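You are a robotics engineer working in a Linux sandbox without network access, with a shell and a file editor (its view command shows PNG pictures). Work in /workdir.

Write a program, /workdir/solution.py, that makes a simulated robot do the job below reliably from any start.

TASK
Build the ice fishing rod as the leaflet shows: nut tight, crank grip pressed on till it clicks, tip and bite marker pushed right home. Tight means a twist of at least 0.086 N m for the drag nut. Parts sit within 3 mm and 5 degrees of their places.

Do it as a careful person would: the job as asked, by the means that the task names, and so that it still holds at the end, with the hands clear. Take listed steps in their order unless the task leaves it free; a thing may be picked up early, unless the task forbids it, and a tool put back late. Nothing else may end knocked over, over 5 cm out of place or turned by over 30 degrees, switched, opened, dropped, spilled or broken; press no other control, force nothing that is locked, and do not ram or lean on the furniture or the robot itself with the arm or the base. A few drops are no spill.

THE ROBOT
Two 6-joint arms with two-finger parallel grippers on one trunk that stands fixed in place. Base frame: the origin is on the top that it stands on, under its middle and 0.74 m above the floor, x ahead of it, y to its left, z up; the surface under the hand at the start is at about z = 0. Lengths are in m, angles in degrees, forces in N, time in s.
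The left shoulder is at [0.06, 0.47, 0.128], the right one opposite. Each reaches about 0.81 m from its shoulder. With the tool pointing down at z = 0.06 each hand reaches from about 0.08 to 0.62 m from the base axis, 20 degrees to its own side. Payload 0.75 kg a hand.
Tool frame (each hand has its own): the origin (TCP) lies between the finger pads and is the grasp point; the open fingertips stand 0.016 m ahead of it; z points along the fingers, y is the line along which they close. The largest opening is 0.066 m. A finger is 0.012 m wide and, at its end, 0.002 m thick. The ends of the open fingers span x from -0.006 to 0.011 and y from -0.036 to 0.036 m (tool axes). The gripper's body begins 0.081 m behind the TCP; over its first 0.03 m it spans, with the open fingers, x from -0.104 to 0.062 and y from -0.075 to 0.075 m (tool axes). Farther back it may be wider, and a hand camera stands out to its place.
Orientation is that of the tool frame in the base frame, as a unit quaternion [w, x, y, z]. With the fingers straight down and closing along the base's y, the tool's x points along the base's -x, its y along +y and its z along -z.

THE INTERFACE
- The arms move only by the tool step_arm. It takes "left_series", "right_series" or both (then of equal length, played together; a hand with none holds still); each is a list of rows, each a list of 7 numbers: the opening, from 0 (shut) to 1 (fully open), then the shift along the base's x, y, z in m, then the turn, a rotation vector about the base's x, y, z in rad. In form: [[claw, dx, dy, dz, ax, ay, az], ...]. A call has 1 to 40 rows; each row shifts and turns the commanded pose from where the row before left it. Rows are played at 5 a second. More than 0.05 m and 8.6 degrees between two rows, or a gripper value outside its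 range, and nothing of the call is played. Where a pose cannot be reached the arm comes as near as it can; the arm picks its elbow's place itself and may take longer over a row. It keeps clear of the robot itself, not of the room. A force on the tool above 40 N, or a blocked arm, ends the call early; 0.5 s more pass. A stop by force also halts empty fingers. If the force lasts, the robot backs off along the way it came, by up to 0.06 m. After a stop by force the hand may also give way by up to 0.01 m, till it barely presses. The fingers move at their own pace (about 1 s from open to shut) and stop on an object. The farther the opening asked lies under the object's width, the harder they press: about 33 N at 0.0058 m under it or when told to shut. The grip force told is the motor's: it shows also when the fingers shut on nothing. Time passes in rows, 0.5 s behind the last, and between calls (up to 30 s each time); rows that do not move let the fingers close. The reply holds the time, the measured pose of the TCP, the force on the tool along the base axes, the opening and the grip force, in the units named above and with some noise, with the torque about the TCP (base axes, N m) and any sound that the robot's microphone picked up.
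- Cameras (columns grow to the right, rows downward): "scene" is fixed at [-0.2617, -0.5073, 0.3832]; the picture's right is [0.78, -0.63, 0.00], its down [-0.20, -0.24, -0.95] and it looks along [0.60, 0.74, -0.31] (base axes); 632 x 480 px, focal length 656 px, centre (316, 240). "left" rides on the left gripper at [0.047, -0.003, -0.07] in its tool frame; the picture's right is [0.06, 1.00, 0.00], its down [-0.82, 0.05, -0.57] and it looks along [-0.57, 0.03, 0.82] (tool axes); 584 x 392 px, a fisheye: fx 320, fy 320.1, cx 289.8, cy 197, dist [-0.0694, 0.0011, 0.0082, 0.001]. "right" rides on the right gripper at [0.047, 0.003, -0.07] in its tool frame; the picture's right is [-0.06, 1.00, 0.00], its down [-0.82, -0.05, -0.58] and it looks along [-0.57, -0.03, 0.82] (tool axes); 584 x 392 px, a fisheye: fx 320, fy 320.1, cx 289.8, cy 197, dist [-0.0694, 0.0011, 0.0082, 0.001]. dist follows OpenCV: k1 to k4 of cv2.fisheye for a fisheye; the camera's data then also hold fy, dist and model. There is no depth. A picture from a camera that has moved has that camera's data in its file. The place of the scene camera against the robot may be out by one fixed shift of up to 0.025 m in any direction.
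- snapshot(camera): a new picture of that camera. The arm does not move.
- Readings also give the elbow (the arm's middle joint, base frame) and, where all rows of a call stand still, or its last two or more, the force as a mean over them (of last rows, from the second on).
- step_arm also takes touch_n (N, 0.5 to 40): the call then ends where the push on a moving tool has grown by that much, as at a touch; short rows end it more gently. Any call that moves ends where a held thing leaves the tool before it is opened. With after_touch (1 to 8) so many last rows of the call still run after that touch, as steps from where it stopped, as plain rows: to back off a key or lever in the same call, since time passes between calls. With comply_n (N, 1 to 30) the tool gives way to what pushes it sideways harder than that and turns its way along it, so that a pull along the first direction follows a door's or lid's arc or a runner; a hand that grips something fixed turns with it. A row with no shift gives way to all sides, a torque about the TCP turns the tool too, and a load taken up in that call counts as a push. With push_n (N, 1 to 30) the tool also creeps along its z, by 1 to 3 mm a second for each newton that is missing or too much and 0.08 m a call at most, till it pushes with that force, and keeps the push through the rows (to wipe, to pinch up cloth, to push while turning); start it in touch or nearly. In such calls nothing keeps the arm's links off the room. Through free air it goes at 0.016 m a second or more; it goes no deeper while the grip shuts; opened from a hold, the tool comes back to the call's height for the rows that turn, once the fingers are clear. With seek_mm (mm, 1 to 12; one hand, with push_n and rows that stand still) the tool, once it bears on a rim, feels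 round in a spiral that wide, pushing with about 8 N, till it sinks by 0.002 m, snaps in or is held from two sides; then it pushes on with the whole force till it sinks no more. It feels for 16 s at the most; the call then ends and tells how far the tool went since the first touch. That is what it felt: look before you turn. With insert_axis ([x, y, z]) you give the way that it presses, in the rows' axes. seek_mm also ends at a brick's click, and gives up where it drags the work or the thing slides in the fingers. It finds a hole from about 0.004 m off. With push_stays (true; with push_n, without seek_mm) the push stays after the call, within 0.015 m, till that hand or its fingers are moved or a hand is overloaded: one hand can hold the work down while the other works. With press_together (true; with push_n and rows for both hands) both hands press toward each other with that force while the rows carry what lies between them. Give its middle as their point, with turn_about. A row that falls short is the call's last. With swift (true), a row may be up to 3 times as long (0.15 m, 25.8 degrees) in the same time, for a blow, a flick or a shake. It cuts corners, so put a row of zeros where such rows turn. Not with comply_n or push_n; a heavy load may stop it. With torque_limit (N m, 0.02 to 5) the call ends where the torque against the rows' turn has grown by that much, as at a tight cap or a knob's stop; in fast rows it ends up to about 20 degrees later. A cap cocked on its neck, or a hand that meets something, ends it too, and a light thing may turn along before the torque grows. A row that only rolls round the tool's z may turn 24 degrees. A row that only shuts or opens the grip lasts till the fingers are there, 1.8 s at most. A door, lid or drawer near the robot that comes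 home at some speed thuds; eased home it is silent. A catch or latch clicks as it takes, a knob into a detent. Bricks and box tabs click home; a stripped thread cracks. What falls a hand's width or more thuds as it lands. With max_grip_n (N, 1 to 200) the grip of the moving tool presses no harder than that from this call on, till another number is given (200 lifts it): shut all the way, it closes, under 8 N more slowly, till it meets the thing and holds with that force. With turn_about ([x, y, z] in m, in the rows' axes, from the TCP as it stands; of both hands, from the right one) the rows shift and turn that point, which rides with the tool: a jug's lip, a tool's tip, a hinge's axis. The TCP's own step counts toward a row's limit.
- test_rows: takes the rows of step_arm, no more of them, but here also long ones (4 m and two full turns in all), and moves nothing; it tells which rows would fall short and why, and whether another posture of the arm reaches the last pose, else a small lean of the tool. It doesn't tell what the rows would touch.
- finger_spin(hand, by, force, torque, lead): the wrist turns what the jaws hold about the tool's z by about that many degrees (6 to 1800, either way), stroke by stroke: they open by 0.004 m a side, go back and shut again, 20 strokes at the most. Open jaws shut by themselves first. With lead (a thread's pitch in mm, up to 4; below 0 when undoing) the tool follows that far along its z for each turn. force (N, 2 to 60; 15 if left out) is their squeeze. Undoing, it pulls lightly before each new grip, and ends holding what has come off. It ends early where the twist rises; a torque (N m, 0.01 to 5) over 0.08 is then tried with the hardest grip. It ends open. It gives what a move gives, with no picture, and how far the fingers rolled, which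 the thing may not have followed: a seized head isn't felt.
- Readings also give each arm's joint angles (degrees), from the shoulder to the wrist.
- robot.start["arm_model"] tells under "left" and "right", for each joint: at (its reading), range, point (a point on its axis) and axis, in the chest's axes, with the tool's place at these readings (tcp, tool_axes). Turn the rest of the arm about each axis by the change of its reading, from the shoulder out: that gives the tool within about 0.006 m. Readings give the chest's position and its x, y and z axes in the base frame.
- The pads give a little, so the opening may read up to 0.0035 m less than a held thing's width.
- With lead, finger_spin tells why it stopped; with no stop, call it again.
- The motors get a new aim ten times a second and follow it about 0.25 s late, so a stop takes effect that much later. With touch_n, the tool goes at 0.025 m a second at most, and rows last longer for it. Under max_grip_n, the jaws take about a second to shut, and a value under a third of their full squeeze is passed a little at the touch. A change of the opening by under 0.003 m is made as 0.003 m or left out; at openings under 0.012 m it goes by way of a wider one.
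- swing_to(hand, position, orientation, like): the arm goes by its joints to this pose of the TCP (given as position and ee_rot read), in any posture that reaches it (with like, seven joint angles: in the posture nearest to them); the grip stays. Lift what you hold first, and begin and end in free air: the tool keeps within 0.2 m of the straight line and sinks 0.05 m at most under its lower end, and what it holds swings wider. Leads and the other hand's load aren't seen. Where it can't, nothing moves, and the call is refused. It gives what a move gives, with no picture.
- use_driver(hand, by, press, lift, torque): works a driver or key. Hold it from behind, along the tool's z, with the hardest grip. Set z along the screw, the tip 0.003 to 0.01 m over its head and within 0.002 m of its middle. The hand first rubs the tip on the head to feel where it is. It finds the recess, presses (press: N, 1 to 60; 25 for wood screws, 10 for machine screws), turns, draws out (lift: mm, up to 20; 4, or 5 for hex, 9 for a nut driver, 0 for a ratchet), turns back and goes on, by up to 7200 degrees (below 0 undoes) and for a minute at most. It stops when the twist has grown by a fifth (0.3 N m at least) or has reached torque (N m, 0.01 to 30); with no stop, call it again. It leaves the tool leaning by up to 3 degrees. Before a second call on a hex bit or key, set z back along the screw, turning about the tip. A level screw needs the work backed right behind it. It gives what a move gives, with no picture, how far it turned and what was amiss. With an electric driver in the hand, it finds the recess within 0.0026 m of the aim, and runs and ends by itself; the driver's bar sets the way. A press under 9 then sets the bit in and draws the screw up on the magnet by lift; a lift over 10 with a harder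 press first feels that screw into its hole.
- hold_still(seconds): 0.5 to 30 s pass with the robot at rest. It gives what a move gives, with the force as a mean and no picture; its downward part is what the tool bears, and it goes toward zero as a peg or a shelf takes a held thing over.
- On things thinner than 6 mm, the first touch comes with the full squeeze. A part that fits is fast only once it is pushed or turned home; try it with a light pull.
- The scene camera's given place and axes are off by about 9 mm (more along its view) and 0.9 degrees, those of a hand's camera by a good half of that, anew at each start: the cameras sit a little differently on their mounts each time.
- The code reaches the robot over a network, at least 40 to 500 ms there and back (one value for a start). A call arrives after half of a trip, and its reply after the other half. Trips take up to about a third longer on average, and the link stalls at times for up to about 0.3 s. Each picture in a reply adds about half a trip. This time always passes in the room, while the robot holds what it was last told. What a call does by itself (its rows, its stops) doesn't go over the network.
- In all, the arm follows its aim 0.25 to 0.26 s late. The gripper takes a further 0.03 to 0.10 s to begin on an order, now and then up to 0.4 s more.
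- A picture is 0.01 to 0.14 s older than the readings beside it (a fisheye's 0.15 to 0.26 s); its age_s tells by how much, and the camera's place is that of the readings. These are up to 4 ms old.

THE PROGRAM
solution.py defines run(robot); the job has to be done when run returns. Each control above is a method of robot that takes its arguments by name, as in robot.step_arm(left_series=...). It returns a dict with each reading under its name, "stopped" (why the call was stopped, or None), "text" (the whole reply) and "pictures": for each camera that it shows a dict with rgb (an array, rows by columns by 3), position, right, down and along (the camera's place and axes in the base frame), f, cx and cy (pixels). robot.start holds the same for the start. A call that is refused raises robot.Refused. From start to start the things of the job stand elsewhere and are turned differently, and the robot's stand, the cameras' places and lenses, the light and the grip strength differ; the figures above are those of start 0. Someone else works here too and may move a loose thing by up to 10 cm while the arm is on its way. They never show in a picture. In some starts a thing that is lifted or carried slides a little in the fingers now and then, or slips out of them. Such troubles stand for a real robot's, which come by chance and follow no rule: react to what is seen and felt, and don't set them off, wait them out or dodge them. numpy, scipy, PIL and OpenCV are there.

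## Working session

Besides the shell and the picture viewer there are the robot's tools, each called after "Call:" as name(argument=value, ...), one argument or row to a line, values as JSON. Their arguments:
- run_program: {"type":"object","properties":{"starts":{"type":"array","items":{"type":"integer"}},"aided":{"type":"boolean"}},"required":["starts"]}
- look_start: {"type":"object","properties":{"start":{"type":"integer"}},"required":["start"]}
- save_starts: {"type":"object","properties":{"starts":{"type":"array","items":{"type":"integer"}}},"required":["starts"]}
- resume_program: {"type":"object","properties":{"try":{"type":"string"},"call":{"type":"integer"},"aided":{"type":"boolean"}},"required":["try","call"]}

Start 0 reads:
t: 0.0
left_position: [0.3026, 0.1853, 0.2764]
left_ee_rot: [-0.004, 0.0, 1.0, 0.005]
left_force: [0.0, -0.2, -0.4]
left_torque: [0.01, -0.01, -0.02]
left_width: 0.066
left_gripper_force: 0.0
left_joint angles: [49.6, 4.2, 0.0, 75.6, 0.0, 101.0, 49.5]
left_elbow: [0.1128, 0.4082, 0.4228]
right_position: [0.3417, -0.0926, 0.2165]
right_ee_rot: [-0.005, 0.0, 1.0, -0.005]
right_force: [-0.3, 0.2, 0.4]
right_torque: [-0.04, 0.03, 0.05]
right_width: 0.066
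right_gripper_force: 0.0
right_joint angles: [53.2, 24.0, 0.0, 58.7, 0.1, 98.1, 53.1]
right_elbow: [0.166, -0.329, 0.3782]
chest position: [0.0001, 0.0, 0.1279]
chest axes: [[1.0, -0.0002, 0.0], [0.0002, 1.0, 0.0], [0.0, 0.0, 1.0]]
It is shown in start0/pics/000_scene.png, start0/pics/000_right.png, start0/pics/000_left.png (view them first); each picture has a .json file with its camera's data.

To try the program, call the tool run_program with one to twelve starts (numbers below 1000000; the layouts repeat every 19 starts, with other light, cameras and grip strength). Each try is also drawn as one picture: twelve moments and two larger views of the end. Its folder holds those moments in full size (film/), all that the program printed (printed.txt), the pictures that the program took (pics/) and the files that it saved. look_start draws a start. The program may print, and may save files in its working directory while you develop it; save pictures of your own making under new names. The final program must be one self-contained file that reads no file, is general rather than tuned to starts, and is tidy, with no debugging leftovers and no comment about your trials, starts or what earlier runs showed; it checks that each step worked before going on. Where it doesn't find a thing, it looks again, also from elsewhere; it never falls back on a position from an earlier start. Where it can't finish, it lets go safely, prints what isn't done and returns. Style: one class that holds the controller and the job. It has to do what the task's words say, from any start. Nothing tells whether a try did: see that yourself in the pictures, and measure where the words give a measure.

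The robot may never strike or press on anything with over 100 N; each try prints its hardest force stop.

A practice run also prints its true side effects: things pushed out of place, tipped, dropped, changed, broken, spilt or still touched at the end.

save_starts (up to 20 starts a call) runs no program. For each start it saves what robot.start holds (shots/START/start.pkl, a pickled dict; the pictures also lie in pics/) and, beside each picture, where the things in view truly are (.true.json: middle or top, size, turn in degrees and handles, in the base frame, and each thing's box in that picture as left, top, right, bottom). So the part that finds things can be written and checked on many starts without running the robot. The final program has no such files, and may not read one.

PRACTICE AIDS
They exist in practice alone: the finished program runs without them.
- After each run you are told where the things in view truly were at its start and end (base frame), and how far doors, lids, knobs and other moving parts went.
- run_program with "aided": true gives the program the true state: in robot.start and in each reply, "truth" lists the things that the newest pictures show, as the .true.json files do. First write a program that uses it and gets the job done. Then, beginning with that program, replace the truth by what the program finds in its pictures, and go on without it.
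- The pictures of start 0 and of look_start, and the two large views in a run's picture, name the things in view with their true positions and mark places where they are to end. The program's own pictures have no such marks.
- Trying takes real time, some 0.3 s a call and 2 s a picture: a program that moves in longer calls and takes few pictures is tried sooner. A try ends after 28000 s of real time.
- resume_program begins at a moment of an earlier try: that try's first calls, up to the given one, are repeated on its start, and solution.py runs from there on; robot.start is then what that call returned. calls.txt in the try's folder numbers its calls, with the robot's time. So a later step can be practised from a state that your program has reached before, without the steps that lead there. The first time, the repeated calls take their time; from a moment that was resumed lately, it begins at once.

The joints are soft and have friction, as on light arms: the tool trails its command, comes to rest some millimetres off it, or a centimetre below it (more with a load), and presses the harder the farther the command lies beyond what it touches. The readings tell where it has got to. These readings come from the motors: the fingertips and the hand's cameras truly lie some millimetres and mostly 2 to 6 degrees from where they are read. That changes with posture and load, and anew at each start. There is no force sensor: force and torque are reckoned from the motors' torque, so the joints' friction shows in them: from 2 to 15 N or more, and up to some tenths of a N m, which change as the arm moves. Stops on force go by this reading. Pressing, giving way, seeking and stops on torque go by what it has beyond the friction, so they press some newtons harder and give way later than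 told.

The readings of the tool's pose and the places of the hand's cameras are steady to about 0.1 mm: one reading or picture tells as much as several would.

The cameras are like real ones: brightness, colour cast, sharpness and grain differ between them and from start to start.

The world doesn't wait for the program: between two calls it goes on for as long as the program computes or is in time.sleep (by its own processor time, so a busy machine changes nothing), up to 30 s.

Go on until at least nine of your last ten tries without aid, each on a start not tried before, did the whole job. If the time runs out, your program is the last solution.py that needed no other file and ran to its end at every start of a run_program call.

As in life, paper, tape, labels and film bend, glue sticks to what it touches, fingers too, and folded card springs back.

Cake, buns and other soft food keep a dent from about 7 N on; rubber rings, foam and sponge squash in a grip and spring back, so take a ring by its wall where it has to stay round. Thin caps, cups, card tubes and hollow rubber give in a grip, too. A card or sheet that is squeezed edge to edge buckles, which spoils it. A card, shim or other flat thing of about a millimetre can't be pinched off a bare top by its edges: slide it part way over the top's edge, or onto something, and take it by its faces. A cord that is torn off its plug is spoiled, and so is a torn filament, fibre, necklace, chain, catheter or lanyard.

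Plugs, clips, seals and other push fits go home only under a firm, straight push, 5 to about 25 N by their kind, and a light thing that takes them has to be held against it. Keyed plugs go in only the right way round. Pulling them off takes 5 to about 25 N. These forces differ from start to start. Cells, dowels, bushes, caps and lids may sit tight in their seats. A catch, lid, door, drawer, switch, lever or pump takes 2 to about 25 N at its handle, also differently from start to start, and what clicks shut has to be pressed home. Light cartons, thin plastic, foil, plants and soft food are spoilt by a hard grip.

```bash
cd /workdir; ls -laR . | head -50; cat start0/pics/*.json; nproc; free -g; python3 -c "import numpy, scipy, cv2, PIL, sys; print(sys.version, numpy.__version__, scipy.__version__, cv2.__version__)"
```

```text
.:
total 16
drwxr-xr-x  4 agent agent 4096 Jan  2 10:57 .
drwxr-xr-x 22 root  root  4096 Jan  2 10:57 ..
drwxr-xr-x  2 agent agent 4096 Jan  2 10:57 pics
drwxr-xr-x  3 agent agent 4096 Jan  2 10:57 start0

./pics:
total 8
drwxr-xr-x 2 agent agent 4096 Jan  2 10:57 .
drwxr-xr-x 4 agent agent 4096 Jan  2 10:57 ..

./start0:
total 12
drwxr-xr-x 3 agent agent 4096 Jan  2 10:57 .
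drwxr-xr-x 4 agent agent 4096 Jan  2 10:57 ..
drwxr-xr-x 2 agent agent 4096 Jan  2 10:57 pics

./start0/pics:
total 1004
drwxr-xr-x 2 agent agent   4096 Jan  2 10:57 .
drwxr-xr-x 3 agent agent   4096 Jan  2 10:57 ..
-rw-r--r-- 1 agent agent    269 Jan  1  1970 000_left.json
-rw-r--r-- 1 agent agent 272631 Jan  1  1970 000_left.png
-rw-r--r-- 1 agent agent    275 Jan  1  1970 000_right.json
-rw-r--r-- 1 agent agent 269652 Jan  1  1970 000_right.png
-rw-r--r-- 1 agent agent    198 Jan  1  1970 000_scene.json
-rw-r--r-- 1 agent agent 461885 Jan  1  1970 000_scene.png
{"position": [0.2556, 0.1813, 0.3463], "right": [-0.0602, 0.9981, 0.0104], "down": [0.8208, 0.0436, 0.5695], "along": [0.568, 0.0429, -0.822], "f": 320.0, "cx": 289.8, "cy": 197.0, "fy": 320.1, "dist": [-0.0694, 0.0011, 0.0082, 0.001], "model": "fisheye", "age_s": 0.2}{"position": [0.2944, -0.0892, 0.2867], "right": [0.0581, 0.9983, -0.0109], "down": [0.8224, -0.0416, 0.5674], "along": [0.5659, -0.042, -0.8234], "f": 320.0, "cx": 289.8, "cy": 197.0, "fy": 320.1, "dist": [-0.0694, 0.0011, 0.0082, 0.001], "model": "fisheye", "age_s": 0.198}{"position": [-0.2617, -0.5073, 0.3832], "right": [0.7777, -0.6286, 0.0], "down": [-0.1968, -0.2435, -0.9497], "along": [0.597, 0.7386, -0.3131], "f": 655.6, "cx": 316.0, "cy": 240.0, "age_s": 0.12}2
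               total        used        free      shared  buff/cache   available
Mem:               3           0           3           0           0           3
Swap:              0           0           0
3.13.15 (main, Aug  5 2026, 12:25:43) [GCC 15.3.0] 2.3.5 1.16.1 4.12.0
```

View /workdir/start0/pics/000_scene.png

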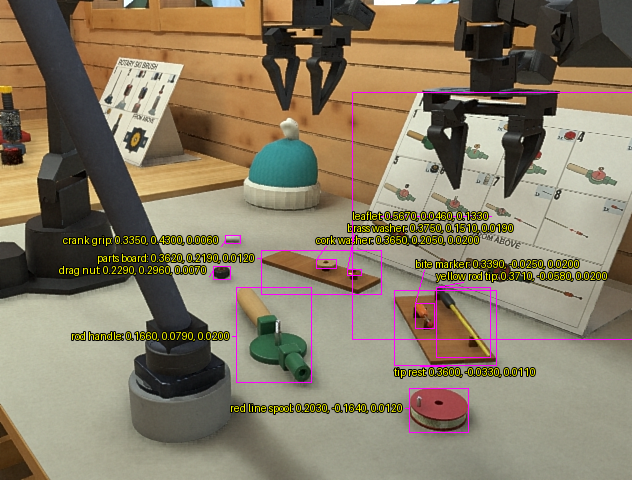

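View /workdir/start0/pics/000_right.png

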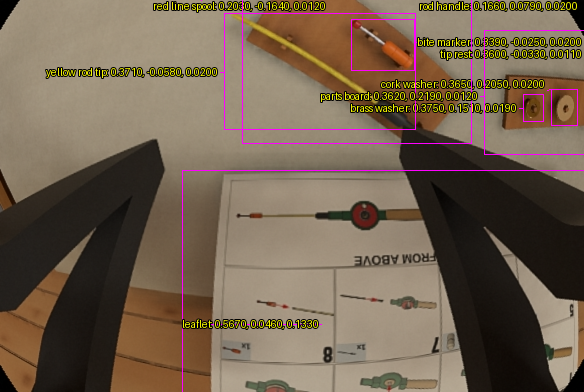

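View /workdir/start0/pics/000_left.png

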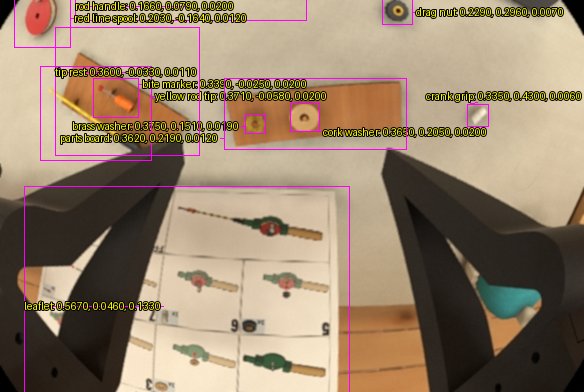

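Call:
save_starts(
  starts=[0,1,2,3,4,5,6,7,8,9,10,11,12,13,14,15,16,17,18],
)

```text
shots/0: start.pkl, pics/000_scene.true.json, pics/000_right.true.json, pics/000_left.true.json
shots/1: start.pkl, pics/000_scene.true.json, pics/000_right.true.json, pics/000_left.true.json
shots/2: start.pkl, pics/000_scene.true.json, pics/000_right.true.json, pics/000_left.true.json
shots/3: start.pkl, pics/000_scene.true.json, pics/000_right.true.json, pics/000_left.true.json
shots/4: start.pkl, pics/000_scene.true.json, pics/000_right.true.json, pics/000_left.true.json
shots/5: start.pkl, pics/000_scene.true.json, pics/000_right.true.json, pics/000_left.true.json
shots/6: start.pkl, pics/000_scene.true.json, pics/000_right.true.json, pics/000_left.true.json
shots/7: start.pkl, pics/000_scene.true.json, pics/000_right.true.json, pics/000_left.true.json
shots/8: start.pkl, pics/000_scene.true.json, pics/000_right.true.json, pics/000_left.true.json
shots/9: start.pkl, pics/000_scene.true.json, pics/000_right.true.json, pics/000_left.true.json
shots/10: start.pkl, pics/000_scene.true.json, pics/000_right.true.json, pics/000_left.true.json
shots/11: start.pkl, pics/000_scene.true.json, pics/000_right.true.json, pics/000_left.true.json
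shots/12: start.pkl, pics/000_scene.true.json, pics/000_right.true.json, pics/000_left.true.json
shots/13: start.pkl, pics/000_scene.true.json, pics/000_right.true.json, pics/000_left.true.json
shots/14: start.pkl, pics/000_scene.true.json, pics/000_right.true.json, pics/000_left.true.json
shots/15: start.pkl, pics/000_scene.true.json, pics/000_right.true.json, pics/000_left.true.json
shots/16: start.pkl, pics/000_scene.true.json, pics/000_right.true.json, pics/000_left.true.json
shots/17: start.pkl, pics/000_scene.true.json, pics/000_right.true.json, pics/000_left.true.json
shots/18: start.pkl, pics/000_scene.true.json, pics/000_right.true.json, pics/000_left.true.json
```

Call:
look_start(
  start=1,
)

```text
t: 0.0
left_position: [0.4495, 0.3692, 0.2156]
left_ee_rot: [-0.006, 0.001, 1.0, 0.002]
left_force: [0.4, 0.0, 0.0]
left_torque: [0.02, 0.04, 0.02]
left_width: 0.066
left_gripper_force: 0.0
left_joint angles: [14.5, 8.9, 0.0, 81.1, 0.0, 90.8, 14.3]
left_elbow: [0.162, 0.4441, 0.415]
right_position: [0.3458, -0.0757, 0.215]
right_ee_rot: [-0.004, -0.001, 1.0, -0.005]
right_force: [0.3, -0.1, 0.5]
right_torque: [-0.07, -0.02, -0.01]
right_width: 0.066
right_gripper_force: 0.1
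right_joint angles: [54.0, 28.2, 0.0, 52.2, 0.1, 100.5, 53.9]
right_elbow: [0.174, -0.3129, 0.3639]
chest position: [-0.0001, 0.0001, 0.1281]
chest axes: [[1.0, -0.0002, 0.0], [0.0002, 1.0, 0.0], [0.0, 0.0, 1.0]]
pictures: runs/002_start1/pics/000_scene.png, runs/002_start1/pics/000_right.png, runs/002_start1/pics/000_left.png
```

```bash
cd /workdir; cat shots/0/pics/000_scene.true.json; echo; ls -R runs shots/0; python3 -c "
import pickle
s=pickle.load(open('shots/0/start.pkl','rb'))
for k,v in s.items():
    if k!='pictures': print(k, v)
for k,v in s['pictures'].items():
    print(k, {a:(b if a!='rgb' else b.shape) for a,b in v.items()})
"
```

```text
{"time_s": 0.0, "things": [{"name": "rod handle", "centre": [0.166, 0.079, 0.02], "size": [0.234, 0.07, 0.04], "yaw": -108.0, "tilt": 0, "foot_top_z": [0.0, 0.041], "box": [236, 287, 311, 382]}, {"name": "cork washer", "centre": [0.365, 0.205, 0.02], "size": [0.032, 0.032, 0.003], "yaw": -79.0, "tilt": 0, "foot_top_z": [0.018, 0.021], "box": [316, 259, 336, 268]}, {"name": "red line spool", "centre": [0.203, -0.164, 0.012], "size": [0.058, 0.058, 0.024], "yaw": 157.0, "tilt": 0, "foot_top_z": [0.0, 0.025], "box": [409, 388, 468, 432]}, {"name": "brass washer", "centre": [0.375, 0.151, 0.019], "size": [0.022, 0.022, 0.002], "yaw": -79.0, "tilt": 0, "foot_top_z": [0.018, 0.02], "box": [347, 269, 361, 275]}, {"name": "yellow rod tip", "centre": [0.371, -0.058, 0.02], "size": [0.2, 0.014, 0.014], "yaw": -123.0, "tilt": 9, "foot_top_z": [0.012, 0.028], "box": [436, 287, 490, 357]}, {"name": "bite marker", "centre": [0.339, -0.025, 0.02], "size": [0.058, 0.011, 0.011], "yaw": -123.0, "tilt": 0, "foot_top_z": [0.015, 0.026], "box": [415, 303, 434, 328]}, {"name": "drag nut", "centre": [0.229, 0.296, 0.007], "size": [0.025, 0.025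, 0.014], "yaw": -95.0, "tilt": 0, "foot_top_z": [0.0, 0.014], "box": [213, 266, 230, 279]}, {"name": "crank grip", "centre": [0.335, 0.43, 0.006], "size": [0.013, 0.013, 0.025], "yaw": 140.0, "tilt": 89, "foot_top_z": [0.0, 0.013], "box": [225, 235, 240, 243]}, {"name": "tip rest", "centre": [0.36, -0.033, 0.011], "size": [0.19, 0.08, 0.021], "yaw": -123.0, "tilt": 0, "foot_top_z": [0.0, 0.021], "box": [394, 290, 496, 365]}, {"name": "parts board", "centre": [0.362, 0.219, 0.012], "size": [0.2, 0.06, 0.024], "yaw": -79.0, "tilt": 0, "foot_top_z": [0.0, 0.024], "box": [261, 250, 381, 294]}, {"name": "leaflet", "centre": [0.567, 0.046, 0.133], "size": [0.42, 0.193, 0.265], "yaw": -88.0, "tilt": 0, "foot_top_z": [0.0, 0.265], "box": [352, 92, 632, 339]}]}
runs:
002_start1

runs/002_start1:
pics

runs/002_start1/pics:
000_left.json
000_left.png
000_right.json
000_right.png
000_scene.json
000_scene.png

shots/0:
pics
start.pkl

shots/0/pics:
000_left.json
000_left.png
000_left.true.json
000_right.json
000_right.png
000_right.true.json
000_scene.json
000_scene.png
000_scene.true.json
stopped None
text t: 0.0
left_position: [0.3026, 0.1853, 0.2764]
left_ee_rot: [-0.004, 0.0, 1.0, 0.005]
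left_force: [0.0, -0.2, -0.4]
left_torque: [0.01, -0.01, -0.02]
left_width: 0.066
left_gripper_force: 0.0
left_joint angles: [49.6, 4.2, 0.0, 75.6, 0.0, 101.0, 49.5]
left_elbow: [0.1128, 0.4082, 0.4228]
right_position: [0.3417, -0.0926, 0.2165]
right_ee_rot: [-0.005, 0.0, 1.0, -0.005]
right_force: [-0.3, 0.2, 0.4]
right_torque: [-0.04, 0.03, 0.05]
right_width: 0.066
right_gripper_force: 0.0
right_joint angles: [53.2, 24.0, 0.0, 58.7, 0.1, 98.1, 53.1]
right_elbow: [0.166, -0.329, 0.3782]
chest position: [0.0001, 0.0, 0.1279]
chest axes: [[1.0, -0.0002, 0.0], [0.0002, 1.0, 0.0], [0.0, 0.0, 1.0]]
t 0.0
left_position [0.3026, 0.1853, 0.2764]
left_ee_rot [-0.004, 0.0, 1.0, 0.005]
left_force [0.0, -0.2, -0.4]
left_torque [0.01, -0.01, -0.02]
left_width 0.066
left_gripper_force 0.0
left_joint angles [49.6, 4.2, 0.0, 75.6, 0.0, 101.0, 49.5]
left_elbow [0.1128, 0.4082, 0.4228]
right_position [0.3417, -0.0926, 0.2165]
right_ee_rot [-0.005, 0.0, 1.0, -0.005]
right_force [-0.3, 0.2, 0.4]
right_torque [-0.04, 0.03, 0.05]
right_width 0.066
right_gripper_force 0.0
right_joint angles [53.2, 24.0, 0.0, 58.7, 0.1, 98.1, 53.1]
right_elbow [0.166, -0.329, 0.3782]
chest position [0.0001, 0.0, 0.1279]
chest axes [[1.0, -0.0002, 0.0], [0.0002, 1.0, 0.0], [0.0, 0.0, 1.0]]
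arm_model {'left': {'at': [49.58, 4.23, 0.0, 75.55, -0.02, 100.98, 49.51], 'range': [[-175.0, 175.0], [-104.0, 70.0], [0.0, 0.0], [2.0, 178.0], [-175.0, 175.0], [-105.0, 126.0], [-175.0, 175.0]], 'point': [[0.06, 0.47, -0.048], [0.06, 0.47, 0.0], [0.06, 0.47, 0.0], [0.1129, 0.4079, 0.2948], [0.2405, 0.2581, 0.3303], [0.3043, 0.1832, 0.348], [0.3034, 0.1842, 0.2433]], 'axis': [[0.0, 0.0, -1.0], [0.7613, 0.6484, 0.0], [0.0, 0.0, 0.0], [0.7613, 0.6484, 0.0], [-0.6381, 0.7493, -0.1774], [0.7613, 0.6484, 0.0004], [0.0084, -0.0104, 0.9999]], 'slides': [False, False, False, False, False, False, False], 'tcp': [0.3027, 0.1852, 0.1483], 'tool_axes': [[-1.0, 0.0003, 0.0076], [0.0004, 0.9999, 0.0104], [-0.0076, 0.0104, -0.9999]]}, 'right': {'at': [53.22, 23.98, 0.0, 58.73, 0.15, 98.11, 53.14], 'range': [[-175.0, 175.0], [-104.0, 70.0], [0.0, 0.0], [2.0, 178.0], [-175.0, 175.0], [-105.0, 126.0], [-175.0, 175.0]], 'point': [[0.06, -0.47, -0.048], [0.06, -0.47, 0.0], [0.06, -0.47, 0.0], [0.1656, -0.3288, 0.2499], [0.2844, -0.1699, 0.2753], [0.3438, -0.0905, 0.288], [0.3427, -0.0915, 0.1833]], 'axis': [[0.0, 0.0, 1.0], [-0.8009, 0.5988, 0.0], [0.0, 0.0, 0.0], [-0.8009, 0.5988, 0.0], [0.594, 0.7944, 0.1269], [-0.8011, 0.5985, 0.0026], [-0.0107, -0.0099, -0.9999]], 'slides': [False, False, False, False, False, False, False], 'tcp': [0.3417, -0.0924, 0.0883], 'tool_axes': [[-1.0, -0.0008, 0.0099], [-0.0009, 1.0, -0.0099], [-0.0099, -0.0099, -0.9999]]}}
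scene {'position': array([-0.2617, -0.5073,  0.3832]), 'right': array([ 0.7777, -0.6286,  0.    ]), 'down': array([-0.1968, -0.2435, -0.9497]), 'along': array([ 0.597 ,  0.7386, -0.3131]), 'f': 655.6, 'cx': 316.0, 'cy': 240.0, 'age_s': 0.12, 'rgb': (480, 632, 3)}
right {'position': array([ 0.2944, -0.0892,  0.2867]), 'right': array([ 0.0581,  0.9983, -0.0109]), 'down': array([ 0.8224, -0.0416,  0.5674]), 'along': array([ 0.5659, -0.042 , -0.8234]), 'f': 320.0, 'cx': 289.8, 'cy': 197.0, 'fy': 320.1, 'dist': array([-0.0694,  0.0011,  0.0082,  0.001 ]), 'model': 'fisheye', 'age_s': 0.198, 'rgb': (392, 584, 3)}
left {'position': array([0.2556, 0.1813, 0.3463]), 'right': array([-0.0602,  0.9981,  0.0104]), 'down': array([0.8208, 0.0436, 0.5695]), 'along': array([ 0.568 ,  0.0429, -0.822 ]), 'f': 320.0, 'cx': 289.8, 'cy': 197.0, 'fy': 320.1, 'dist': array([-0.0694,  0.0011,  0.0082,  0.001 ]), 'model': 'fisheye', 'age_s': 0.2, 'rgb': (392, 584, 3)}
```

View /workdir/runs/002_start1/pics/000_scene.png

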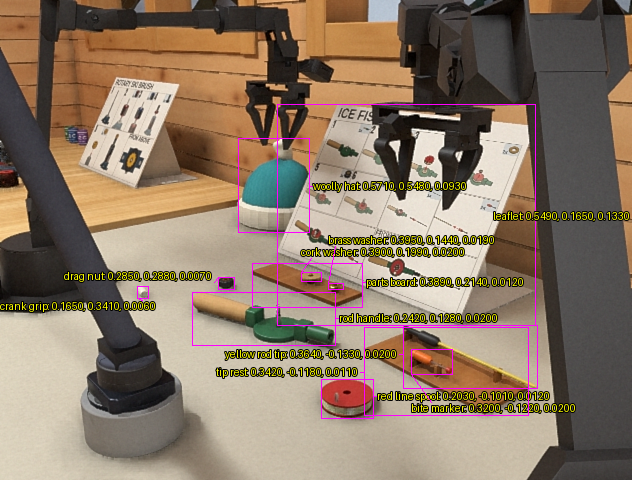

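```bash
cd /workdir; cat > tab.py <<'E'
import json,glob,pickle
import numpy as np
from PIL import Image
names={}
for s in range(19):
    T={}
    for c in ['scene','left','right']:
        for t in json.load(open(f'shots/{s}/pics/000_{c}.true.json'))['things']:
            T[t['name']]=t
    for n,t in T.items():
        names.setdefault(n,[]).append((s,t))
for n,l in names.items():
    print(n)
    for s,t in l:
        print('  ',s,t['centre'],t['size'],t['yaw'],t['tilt'],t['foot_top_z'],{k:v for k,v in t.items() if k not in('name','centre','size','yaw','tilt','foot_top_z','box')} or '')
ims=[Image.fromarray(pickle.load(open(f'shots/{s}/start.pkl','rb'))['pictures']['scene']['rgb']) for s in range(19)]
for k in range(0,19,9):
    M=Image.new('RGB',(632*3,480*3))
    for i,im in enumerate(ims[k:k+9]): M.paste(im,((i%3)*632,(i//3)*480))
    M.save(f'/tmp/m{k}.png')
E
python3 tab.py
```

```text
rod handle
   0 [0.166, 0.079, 0.02] [0.234, 0.07, 0.04] -108.0 0 [0.0, 0.041] 
   1 [0.242, 0.128, 0.02] [0.234, 0.07, 0.04] -72.0 0 [0.0, 0.041] 
   2 [0.177, 0.248, 0.02] [0.234, 0.07, 0.04] -58.0 0 [0.0, 0.041] 
   3 [0.177, 0.062, 0.02] [0.234, 0.07, 0.04] -116.0 0 [0.0, 0.041] 
   4 [0.259, 0.259, 0.02] [0.234, 0.07, 0.04] -114.0 0 [0.0, 0.041] 
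   5 [0.173, 0.19, 0.02] [0.234, 0.07, 0.04] -79.0 0 [0.0, 0.041] 
   6 [0.215, 0.297, 0.02] [0.234, 0.07, 0.04] -87.0 0 [0.0, 0.041] 
   7 [0.189, 0.001, 0.02] [0.234, 0.07, 0.04] 46.0 0 [0.0, 0.041] 
   8 [0.203, 0.219, 0.02] [0.234, 0.07, 0.04] 6.0 0 [0.0, 0.041] 
   9 [0.187, 0.159, 0.02] [0.234, 0.07, 0.04] 126.0 0 [0.0, 0.041] 
   10 [0.126, -0.01, 0.02] [0.234, 0.07, 0.04] -107.0 0 [0.0, 0.041] 
   11 [0.26, 0.105, 0.02] [0.234, 0.07, 0.04] -148.0 0 [0.0, 0.041] 
   12 [0.105, 0.172, 0.02] [0.234, 0.07, 0.04] 128.0 0 [0.0, 0.041] 
   13 [0.137, -0.197, 0.02] [0.234, 0.07, 0.04] 168.0 0 [0.0, 0.041] 
   14 [0.195, 0.165, 0.02] [0.234, 0.07, 0.04] -77.0 0 [0.0, 0.041] 
   15 [0.16, 0.128, 0.02] [0.234, 0.07, 0.04] 101.0 0 [0.0, 0.041] 
   16 [0.159, 0.166, 0.02] [0.234, 0.07, 0.04] 148.0 0 [0.0, 0.041] 
   17 [0.269, -0.153, 0.02] [0.234, 0.07, 0.04] -88.0 0 [0.0, 0.041] 
   18 [0.201, 0.13, 0.02] [0.234, 0.07, 0.04] 10.0 0 [0.0, 0.041] 
cork washer
   0 [0.365, 0.205, 0.02] [0.032, 0.032, 0.003] -79.0 0 [0.018, 0.021] 
   1 [0.39, 0.199, 0.02] [0.032, 0.032, 0.003] -85.0 0 [0.018, 0.021] 
   2 [0.359, 0.381, 0.02] [0.032, 0.032, 0.003] -91.0 0 [0.018, 0.021] 
   3 [0.32, 0.135, 0.02] [0.032, 0.032, 0.003] -90.0 0 [0.018, 0.021] 
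   4 [0.417, 0.225, 0.02] [0.032, 0.032, 0.003] -91.0 0 [0.018, 0.021] 
   5 [0.356, 0.292, 0.02] [0.032, 0.032, 0.003] -96.0 0 [0.018, 0.021] 
   6 [0.435, 0.204, 0.02] [0.032, 0.032, 0.003] -92.0 0 [0.018, 0.021] 
   7 [0.41, 0.152, 0.02] [0.032, 0.032, 0.003] -93.0 0 [0.018, 0.021] 
   8 [0.441, 0.273, 0.02] [0.032, 0.032, 0.003] -67.0 0 [0.018, 0.021] 
   9 [0.401, 0.116, 0.02] [0.032, 0.032, 0.003] -89.0 0 [0.018, 0.021] 
   10 [0.36, 0.035, 0.02] [0.032, 0.032, 0.003] -96.0 0 [0.018, 0.021] 
   11 [0.372, 0.366, 0.02] [0.032, 0.032, 0.003] -116.0 0 [0.018, 0.021] 
   12 [0.357, 0.269, 0.02] [0.032, 0.032, 0.003] -86.0 0 [0.018, 0.021] 
   13 [0.322, 0.074, 0.02] [0.032, 0.032, 0.003] -120.0 0 [0.018, 0.021] 
   14 [0.371, 0.215, 0.02] [0.032, 0.032, 0.003] -87.0 0 [0.018, 0.021] 
   15 [0.393, 0.293, 0.02] [0.032, 0.032, 0.003] -94.0 0 [0.018, 0.021] 
   16 [0.359, 0.161, 0.02] [0.032, 0.032, 0.003] -84.0 0 [0.018, 0.021] 
   17 [0.421, 0.128, 0.02] [0.032, 0.032, 0.003] -86.0 0 [0.018, 0.021] 
   18 [0.368, 0.29, 0.02] [0.032, 0.032, 0.003] -100.0 0 [0.018, 0.021] 
red line spool
   0 [0.203, -0.164, 0.012] [0.058, 0.058, 0.024] 157.0 0 [0.0, 0.025] 
   1 [0.203, -0.101, 0.012] [0.058, 0.058, 0.024] -161.0 0 [0.0, 0.025] 
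   2 [0.127, 0.008, 0.012] [0.058, 0.058, 0.024] 159.0 0 [0.0, 0.025] 
   3 [0.125, -0.239, 0.012] [0.058, 0.058, 0.024] -177.0 0 [0.0, 0.025] 
   4 [0.21, -0.09, 0.012] [0.058, 0.058, 0.024] -46.0 0 [0.0, 0.025] 
   5 [0.184, -0.053, 0.012] [0.058, 0.058, 0.024] 90.0 0 [0.0, 0.025] 
   6 [0.216, 0.033, 0.012] [0.058, 0.058, 0.024] -156.0 0 [0.0, 0.025] 
   7 [0.065, -0.174, 0.012] [0.058, 0.058, 0.024] -95.0 0 [0.0, 0.025] 
   8 [0.257, -0.094, 0.012] [0.058, 0.058, 0.024] 74.0 0 [0.0, 0.025] 
   9 [0.15, -0.032, 0.012] [0.058, 0.058, 0.024] 69.0 0 [0.0, 0.025] 
   10 [0.107, -0.289, 0.012] [0.058, 0.058, 0.024] 18.0 0 [0.0, 0.025] 
   11 [0.31, -0.202, 0.012] [0.058, 0.058, 0.024] -43.0 0 [0.0, 0.025] 
   12 [0.262, -0.114, 0.012] [0.058, 0.058, 0.024] -97.0 0 [0.0, 0.025] 
   13 [0.333, -0.186, 0.012] [0.058, 0.058, 0.024] 124.0 0 [0.0, 0.025] 
   14 [0.196, -0.147, 0.012] [0.058, 0.058, 0.024] -74.0 0 [0.0, 0.025] 
   15 [0.305, 0.159, 0.012] [0.058, 0.058, 0.024] 83.0 0 [0.0, 0.025] 
   16 [0.209, -0.248, 0.012] [0.058, 0.058, 0.024] -168.0 0 [0.0, 0.025] 
   17 [0.039, -0.169, 0.012] [0.058, 0.058, 0.024] -95.0 0 [0.0, 0.025] 
   18 [0.2, -0.135, 0.012] [0.058, 0.058, 0.024] -71.0 0 [0.0, 0.025] 
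brass washer
   0 [0.375, 0.151, 0.019] [0.022, 0.022, 0.002] -79.0 0 [0.018, 0.02] 
   1 [0.395, 0.144, 0.019] [0.022, 0.022, 0.002] -85.0 0 [0.018, 0.02] 
   2 [0.358, 0.326, 0.019] [0.022, 0.022, 0.002] -91.0 0 [0.018, 0.02] 
   3 [0.32, 0.08, 0.019] [0.022, 0.022, 0.002] -90.0 0 [0.018, 0.02] 
   4 [0.416, 0.17, 0.019] [0.022, 0.022, 0.002] -91.0 0 [0.018, 0.02] 
   5 [0.35, 0.238, 0.019] [0.022, 0.022, 0.002] -96.0 0 [0.018, 0.02] 
   6 [0.433, 0.149, 0.019] [0.022, 0.022, 0.002] -92.0 0 [0.018, 0.02] 
   7 [0.407, 0.097, 0.019] [0.022, 0.022, 0.002] -93.0 0 [0.018, 0.02] 
   8 [0.463, 0.222, 0.019] [0.022, 0.022, 0.002] -67.0 0 [0.018, 0.02] 
   9 [0.402, 0.061, 0.019] [0.022, 0.022, 0.002] -89.0 0 [0.018, 0.02] 
   10 [0.354, -0.02, 0.019] [0.022, 0.022, 0.002] -96.0 0 [0.018, 0.02] 
   11 [0.348, 0.317, 0.019] [0.022, 0.022, 0.002] -116.0 0 [0.018, 0.02] 
   12 [0.361, 0.214, 0.019] [0.022, 0.022, 0.002] -86.0 0 [0.018, 0.02] 
   13 [0.294, 0.027, 0.019] [0.022, 0.022, 0.002] -120.0 0 [0.018, 0.02] 
   14 [0.374, 0.16, 0.019] [0.022, 0.022, 0.002] -87.0 0 [0.018, 0.02] 
   15 [0.389, 0.238, 0.019] [0.022, 0.022, 0.002] -94.0 0 [0.018, 0.02] 
   16 [0.365, 0.106, 0.019] [0.022, 0.022, 0.002] -84.0 0 [0.018, 0.02] 
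   17 [0.425, 0.073, 0.019] [0.022, 0.022, 0.002] -86.0 0 [0.018, 0.02] 
   18 [0.359, 0.236, 0.019] [0.022, 0.022, 0.002] -100.0 0 [0.018, 0.02] 
yellow rod tip
   0 [0.371, -0.058, 0.02] [0.2, 0.014, 0.014] -123.0 9 [0.012, 0.028] 
   1 [0.364, -0.133, 0.02] [0.2, 0.014, 0.014] -90.0 9 [0.012, 0.028] 
   2 [0.338, -0.002, 0.02] [0.2, 0.014, 0.014] -70.0 9 [0.012, 0.028] 
   3 [0.281, -0.23, 0.02] [0.2, 0.014, 0.014] -126.0 9 [0.012, 0.028] 
   4 [0.399, -0.035, 0.02] [0.2, 0.014, 0.014] -107.0 9 [0.012, 0.028] 
   5 [0.368, -0.066, 0.02] [0.2, 0.014, 0.014] -100.0 9 [0.012, 0.028] 
   6 [0.447, -0.056, 0.02] [0.2, 0.014, 0.014] -94.0 9 [0.012, 0.028] 
   7 [0.392, -0.156, 0.02] [0.2, 0.014, 0.014] -99.0 9 [0.012, 0.028] 
   8 [0.442, 0.037, 0.02] [0.2, 0.014, 0.014] -78.0 9 [0.012, 0.028] 
   9 [0.372, -0.097, 0.02] [0.2, 0.014, 0.014] -64.0 9 [0.012, 0.028] 
   10 [0.317, -0.21, 0.02] [0.2, 0.014, 0.014] -93.0 9 [0.012, 0.028] 
   11 [0.479, 0.014, 0.02] [0.2, 0.014, 0.014] -83.0 9 [0.012, 0.028] 
   12 [0.339, 0.034, 0.02] [0.2, 0.014, 0.014] -103.0 9 [0.012, 0.028] 
   13 [0.457, -0.16, 0.02] [0.2, 0.014, 0.014] -93.0 9 [0.012, 0.028] 
   14 [0.445, -0.019, 0.02] [0.2, 0.014, 0.014] -64.0 9 [0.012, 0.028] 
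   15 [0.485, -0.102, 0.02] [0.2, 0.014, 0.014] -90.0 9 [0.012, 0.028] 
   16 [0.381, -0.134, 0.02] [0.2, 0.014, 0.014] -74.0 9 [0.012, 0.028] 
   17 [0.451, -0.097, 0.02] [0.2, 0.014, 0.014] -96.0 9 [0.012, 0.028] 
   18 [0.455, 0.027, 0.02] [0.2, 0.014, 0.014] -71.0 9 [0.012, 0.028] 
bite marker
   0 [0.339, -0.025, 0.02] [0.058, 0.011, 0.011] -123.0 0 [0.015, 0.026] 
   1 [0.32, -0.122, 0.02] [0.058, 0.011, 0.011] -90.0 0 [0.015, 0.026] 
   2 [0.293, -0.007, 0.02] [0.058, 0.011, 0.011] -70.0 0 [0.015, 0.026] 
   3 [0.252, -0.195, 0.02] [0.058, 0.011, 0.011] -126.0 0 [0.015, 0.026] 
   4 [0.36, -0.012, 0.02] [0.058, 0.011, 0.011] -107.0 0 [0.015, 0.026] 
   5 [0.327, -0.047, 0.02] [0.058, 0.011, 0.011] -100.0 0 [0.015, 0.026] 
   6 [0.404, -0.042, 0.02] [0.058, 0.011, 0.011] -94.0 0 [0.015, 0.026] 
   7 [0.35, -0.138, 0.02] [0.058, 0.011, 0.011] -99.0 0 [0.015, 0.026] 
   8 [0.396, 0.038, 0.02] [0.058, 0.011, 0.011] -78.0 0 [0.015, 0.026] 
   9 [0.327, -0.107, 0.02] [0.058, 0.011, 0.011] -64.0 0 [0.015, 0.026] 
   10 [0.273, -0.196, 0.02] [0.058, 0.011, 0.011] -93.0 0 [0.015, 0.026] 
   11 [0.433, 0.02, 0.02] [0.058, 0.011, 0.011] -83.0 0 [0.015, 0.026] 
   12 [0.298, 0.055, 0.02] [0.058, 0.011, 0.011] -103.0 0 [0.015, 0.026] 
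   13 [0.414, -0.147, 0.02] [0.058, 0.011, 0.011] -93.0 0 [0.015, 0.026] 
   14 [0.4, -0.028, 0.02] [0.058, 0.011, 0.011] -64.0 0 [0.015, 0.026] 
   15 [0.441, -0.091, 0.02] [0.058, 0.011, 0.011] -90.0 0 [0.015, 0.026] 
   16 [0.335, -0.136, 0.02] [0.058, 0.011, 0.011] -74.0 0 [0.015, 0.026] 
   17 [0.408, -0.081, 0.02] [0.058, 0.011, 0.011] -96.0 0 [0.015, 0.026] 
   18 [0.41, 0.024, 0.02] [0.058, 0.011, 0.011] -71.0 0 [0.015, 0.026] 
drag nut
   0 [0.229, 0.296, 0.007] [0.025, 0.025, 0.014] -95.0 0 [0.0, 0.014] 
   1 [0.285, 0.288, 0.007] [0.025, 0.025, 0.014] 32.0 0 [0.0, 0.014] 
   2 [0.388, 0.452, 0.015] [0.025, 0.025, 0.014] 111.0 0 [0.008, 0.022] 
   3 [0.394, 0.202, 0.007] [0.025, 0.025, 0.014] -44.0 0 [0.0, 0.014] 
   4 [0.519, 0.247, 0.007] [0.025, 0.025, 0.014] 121.0 0 [0.0, 0.014] 
   5 [0.36, 0.337, 0.015] [0.025, 0.025, 0.014] -96.0 0 [0.008, 0.022] 
   6 [0.309, 0.257, 0.007] [0.025, 0.025, 0.014] 119.0 0 [0.0, 0.014] 
   7 [0.336, 0.096, 0.007] [0.025, 0.025, 0.014] -139.0 0 [0.0, 0.014] 
   8 [0.262, 0.337, 0.007] [0.025, 0.025, 0.014] 32.0 0 [0.0, 0.014] 
   9 [0.4, 0.161, 0.015] [0.025, 0.025, 0.014] -89.0 0 [0.008, 0.022] 
   10 [0.322, 0.252, 0.007] [0.025, 0.025, 0.014] -96.0 0 [0.0, 0.014] 
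   11 [0.377, 0.225, 0.007] [0.025, 0.025, 0.014] -179.0 0 [0.0, 0.014] 
   12 [0.434, 0.214, 0.007] [0.025, 0.025, 0.014] 2.0 0 [0.0, 0.014] 
   13 [0.441, 0.135, 0.007] [0.025, 0.025, 0.014] -59.0 0 [0.0, 0.014] 
   14 [0.442, 0.118, 0.007] [0.025, 0.025, 0.014] 92.0 0 [0.0, 0.014] 
   15 [0.435, 0.092, 0.007] [0.025, 0.025, 0.014] -150.0 0 [0.0, 0.014] 
   16 [0.461, 0.173, 0.007] [0.025, 0.025, 0.014] -75.0 0 [0.0, 0.014] 
   17 [0.28, 0.175, 0.007] [0.025, 0.025, 0.014] -132.0 0 [0.0, 0.014] 
   18 [0.454, 0.287, 0.007] [0.025, 0.025, 0.014] -26.0 0 [0.0, 0.014] 
crank grip
   0 [0.335, 0.43, 0.006] [0.013, 0.013, 0.025] 140.0 89 [0.0, 0.013] 
   1 [0.165, 0.341, 0.006] [0.013, 0.013, 0.025] 77.0 89 [0.0, 0.013] 
   2 [0.311, 0.487, 0.006] [0.013, 0.013, 0.025] 168.0 88 [-0.003, 0.015] 
   3 [0.282, 0.222, 0.01] [0.013, 0.013, 0.025] -165.0 118 [-0.002, 0.023] 
   4 [0.397, 0.408, 0.006] [0.013, 0.013, 0.025] -156.0 89 [0.0, 0.013] 
   5 [0.511, 0.334, 0.006] [0.013, 0.013, 0.025] -168.0 89 [0.0, 0.013] 
   6 [0.373, 0.342, 0.006] [0.013, 0.013, 0.025] 108.0 89 [0.0, 0.013] 
   7 [0.511, 0.162, 0.006] [0.013, 0.013, 0.025] -152.0 89 [0.0, 0.013] 
   8 [0.339, 0.462, 0.006] [0.013, 0.013, 0.025] 160.0 89 [0.0, 0.013] 
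   9 [0.346, 0.33, 0.006] [0.013, 0.013, 0.025] -179.0 89 [0.0, 0.013] 
   10 [0.391, 0.271, 0.006] [0.013, 0.013, 0.025] -98.0 89 [0.0, 0.013] 
   11 [0.551, 0.406, 0.006] [0.013, 0.013, 0.025] 12.0 89 [0.0, 0.013] 
   12 [0.475, 0.398, 0.006] [0.013, 0.013, 0.025] -7.0 89 [0.0, 0.013] 
   13 [0.299, 0.279, 0.006] [0.013, 0.013, 0.025] -84.0 89 [0.0, 0.013] 
   14 [0.437, 0.248, 0.006] [0.013, 0.013, 0.025] 131.0 89 [0.0, 0.013] 
   15 [0.346, 0.361, 0.006] [0.013, 0.013, 0.025] 4.0 88 [-0.003, 0.015] 
   16 [0.42, 0.31, 0.006] [0.013, 0.013, 0.025] 81.0 89 [0.0, 0.013] 
   17 [0.395, 0.292, 0.006] [0.013, 0.013, 0.025] 176.0 89 [0.0, 0.013] 
   18 [0.493, 0.392, 0.006] [0.013, 0.013, 0.025] -29.0 89 [0.0, 0.013] 
tip rest
   0 [0.36, -0.033, 0.011] [0.19, 0.08, 0.021] -123.0 0 [0.0, 0.021] 
   1 [0.342, -0.118, 0.011] [0.19, 0.08, 0.021] -90.0 0 [0.0, 0.021] 
   3 [0.272, -0.204, 0.011] [0.19, 0.08, 0.021] -126.0 0 [0.0, 0.021] 
   4 [0.383, -0.014, 0.011] [0.19, 0.08, 0.021] -107.0 0 [0.0, 0.021] 
   7 [0.372, -0.137, 0.011] [0.19, 0.08, 0.021] -99.0 0 [0.0, 0.021] 
   8 [0.417, 0.047, 0.011] [0.19, 0.08, 0.021] -78.0 0 [0.0, 0.021] 
   9 [0.345, -0.094, 0.011] [0.19, 0.08, 0.021] -64.0 0 [0.0, 0.021] 
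   10 [0.295, -0.194, 0.011] [0.19, 0.08, 0.021] -93.0 0 [0.0, 0.021] 
   11 [0.455, 0.026, 0.011] [0.19, 0.08, 0.021] -83.0 0 [0.0, 0.021] 
   12 [0.32, 0.054, 0.011] [0.19, 0.08, 0.021] -103.0 0 [0.0, 0.021] 
   13 [0.436, -0.144, 0.011] [0.19, 0.08, 0.021] -93.0 0 [0.0, 0.021] 
   14 [0.418, -0.015, 0.011] [0.19, 0.08, 0.021] -64.0 0 [0.0, 0.021] 
   15 [0.463, -0.087, 0.011] [0.19, 0.08, 0.021] -90.0 0 [0.0, 0.021] 
   16 [0.356, -0.126, 0.011] [0.19, 0.08, 0.021] -74.0 0 [0.0, 0.021] 
   17 [0.43, -0.079, 0.011] [0.19, 0.08, 0.021] -96.0 0 [0.0, 0.021] 
   18 [0.429, 0.034, 0.011] [0.19, 0.08, 0.021] -71.0 0 [0.0, 0.021] 
parts board
   0 [0.362, 0.219, 0.012] [0.2, 0.06, 0.024] -79.0 0 [0.0, 0.024] 
   1 [0.389, 0.214, 0.012] [0.2, 0.06, 0.024] -85.0 0 [0.0, 0.024] 
   2 [0.359, 0.396, 0.012] [0.2, 0.06, 0.024] -91.0 0 [0.0, 0.024] 
   3 [0.32, 0.15, 0.012] [0.2, 0.06, 0.024] -90.0 0 [0.0, 0.024] 
   4 [0.418, 0.24, 0.012] [0.2, 0.06, 0.024] -91.0 0 [0.0, 0.024] 
   5 [0.357, 0.307, 0.012] [0.2, 0.06, 0.024] -96.0 0 [0.0, 0.024] 
   6 [0.435, 0.219, 0.012] [0.2, 0.06, 0.024] -92.0 0 [0.0, 0.024] 
   7 [0.411, 0.167, 0.012] [0.2, 0.06, 0.024] -93.0 0 [0.0, 0.024] 
   8 [0.435, 0.286, 0.012] [0.2, 0.06, 0.024] -67.0 0 [0.0, 0.024] 
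   9 [0.401, 0.131, 0.012] [0.2, 0.06, 0.024] -89.0 0 [0.0, 0.024] 
   10 [0.361, 0.049, 0.012] [0.2, 0.06, 0.024] -96.0 0 [0.0, 0.024] 
   11 [0.379, 0.38, 0.012] [0.2, 0.06, 0.024] -116.0 0 [0.0, 0.024] 
   12 [0.356, 0.284, 0.012] [0.2, 0.06, 0.024] -86.0 0 [0.0, 0.024] 
   13 [0.33, 0.087, 0.012] [0.2, 0.06, 0.024] -120.0 0 [0.0, 0.024] 
   14 [0.37, 0.23, 0.012] [0.2, 0.06, 0.024] -87.0 0 [0.0, 0.024] 
   15 [0.394, 0.308, 0.012] [0.2, 0.06, 0.024] -94.0 0 [0.0, 0.024] 
   16 [0.357, 0.176, 0.012] [0.2, 0.06, 0.024] -84.0 0 [0.0, 0.024] 
   17 [0.42, 0.143, 0.012] [0.2, 0.06, 0.024] -86.0 0 [0.0, 0.024] 
   18 [0.371, 0.305, 0.012] [0.2, 0.06, 0.024] -100.0 0 [0.0, 0.024] 
leaflet
   0 [0.567, 0.046, 0.133] [0.42, 0.193, 0.265] -88.0 0 [0.0, 0.265] 
   1 [0.549, 0.165, 0.133] [0.42, 0.193, 0.265] -88.0 0 [0.0, 0.265] 
   2 [0.558, 0.168, 0.133] [0.42, 0.193, 0.265] -99.0 0 [0.0, 0.265] 
   3 [0.518, -0.079, 0.133] [0.42, 0.193, 0.265] -87.0 0 [0.0, 0.265] 
   4 [0.602, -0.039, 0.133] [0.42, 0.193, 0.265] -99.0 0 [0.0, 0.265] 
   6 [0.598, 0.159, 0.133] [0.42, 0.193, 0.265] -86.0 0 [0.0, 0.265] 
   7 [0.583, -0.168, 0.133] [0.42, 0.193, 0.265] -85.0 0 [0.0, 0.265] 
   8 [0.632, 0.199, 0.133] [0.42, 0.193, 0.265] -89.0 0 [0.0, 0.265] 
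   9 [0.57, 0.014, 0.133] [0.42, 0.193, 0.265] -88.0 0 [0.0, 0.265] 
   10 [0.555, -0.19, 0.133] [0.42, 0.193, 0.265] -86.0 0 [0.0, 0.265] 
   11 [0.636, 0.098, 0.133] [0.42, 0.193, 0.265] -90.0 0 [0.0, 0.265] 
   12 [0.577, 0.108, 0.133] [0.42, 0.193, 0.265] -88.0 0 [0.0, 0.265] 
   13 [0.628, -0.123, 0.133] [0.42, 0.193, 0.265] -92.0 0 [0.0, 0.265] 
   14 [0.623, 0.023, 0.133] [0.42, 0.193, 0.265] -87.0 0 [0.0, 0.265] 
   15 [0.643, 0.05, 0.133] [0.42, 0.193, 0.265] -91.0 0 [0.0, 0.265] 
   16 [0.561, -0.073, 0.133] [0.42, 0.193, 0.265] -89.0 0 [0.0, 0.265] 
   17 [0.621, -0.131, 0.133] [0.42, 0.193, 0.265] -85.0 0 [0.0, 0.265] 
   18 [0.628, 0.072, 0.133] [0.42, 0.193, 0.265] -85.0 0 [0.0, 0.265] 
woolly hat
   1 [0.571, 0.548, 0.093] [0.177, 0.141, 0.186] -75.0 0 [0.0, 0.186] 
   2 [0.57, 0.648, 0.093] [0.177, 0.141, 0.186] -75.0 0 [0.0, 0.186] 
   3 [0.521, 0.448, 0.093] [0.177, 0.141, 0.186] -75.0 0 [0.0, 0.186] 
   5 [0.57, 0.548, 0.093] [0.177, 0.141, 0.186] -75.0 0 [0.0, 0.186] 
   6 [0.62, 0.598, 0.093] [0.177, 0.141, 0.186] -75.0 0 [0.0, 0.186] 
   8 [0.621, 0.648, 0.093] [0.177, 0.141, 0.186] -75.0 0 [0.0, 0.186] 
   9 [0.621, 0.448, 0.093] [0.177, 0.141, 0.186] -75.0 0 [0.0, 0.186] 
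   10 [0.571, 0.398, 0.093] [0.177, 0.141, 0.186] -75.0 0 [0.0, 0.186] 
   12 [0.571, 0.598, 0.093] [0.177, 0.141, 0.186] -75.0 0 [0.0, 0.186] 
   15 [0.621, 0.548, 0.093] [0.177, 0.141, 0.186] -75.0 0 [0.0, 0.186] 
   18 [0.621, 0.598, 0.093] [0.177, 0.141, 0.186] -75.0 0 [0.0, 0.186] 
ice fishing lure
   2 [0.62, -0.32, 0.006] [0.056, 0.014, 0.011] -101.0 0 [0.0, 0.011] 
   5 [0.62, -0.42, 0.006] [0.056, 0.014, 0.011] -101.0 0 [0.0, 0.011] 
   6 [0.67, -0.37, 0.006] [0.056, 0.014, 0.011] -101.0 0 [0.0, 0.011] 
   7 [0.67, -0.52, 0.006] [0.056, 0.014, 0.011] -101.0 0 [0.0, 0.011] 
   10 [0.62, -0.57, 0.006] [0.056, 0.014, 0.011] -101.0 0 [0.0, 0.011] 
   13 [0.67, -0.52, 0.006] [0.056, 0.014, 0.011] -101.0 0 [0.0, 0.011] 
cloudberry jar
   2 [0.63, -0.72, 0.053] [0.07, 0.067, 0.105] -127.0 0 [0.0, 0.105] 
   5 [0.63, -0.82, 0.053] [0.07, 0.067, 0.105] -127.0 0 [0.0, 0.105] 
   6 [0.68, -0.77, 0.053] [0.07, 0.067, 0.105] -127.0 0 [0.0, 0.105] 
```

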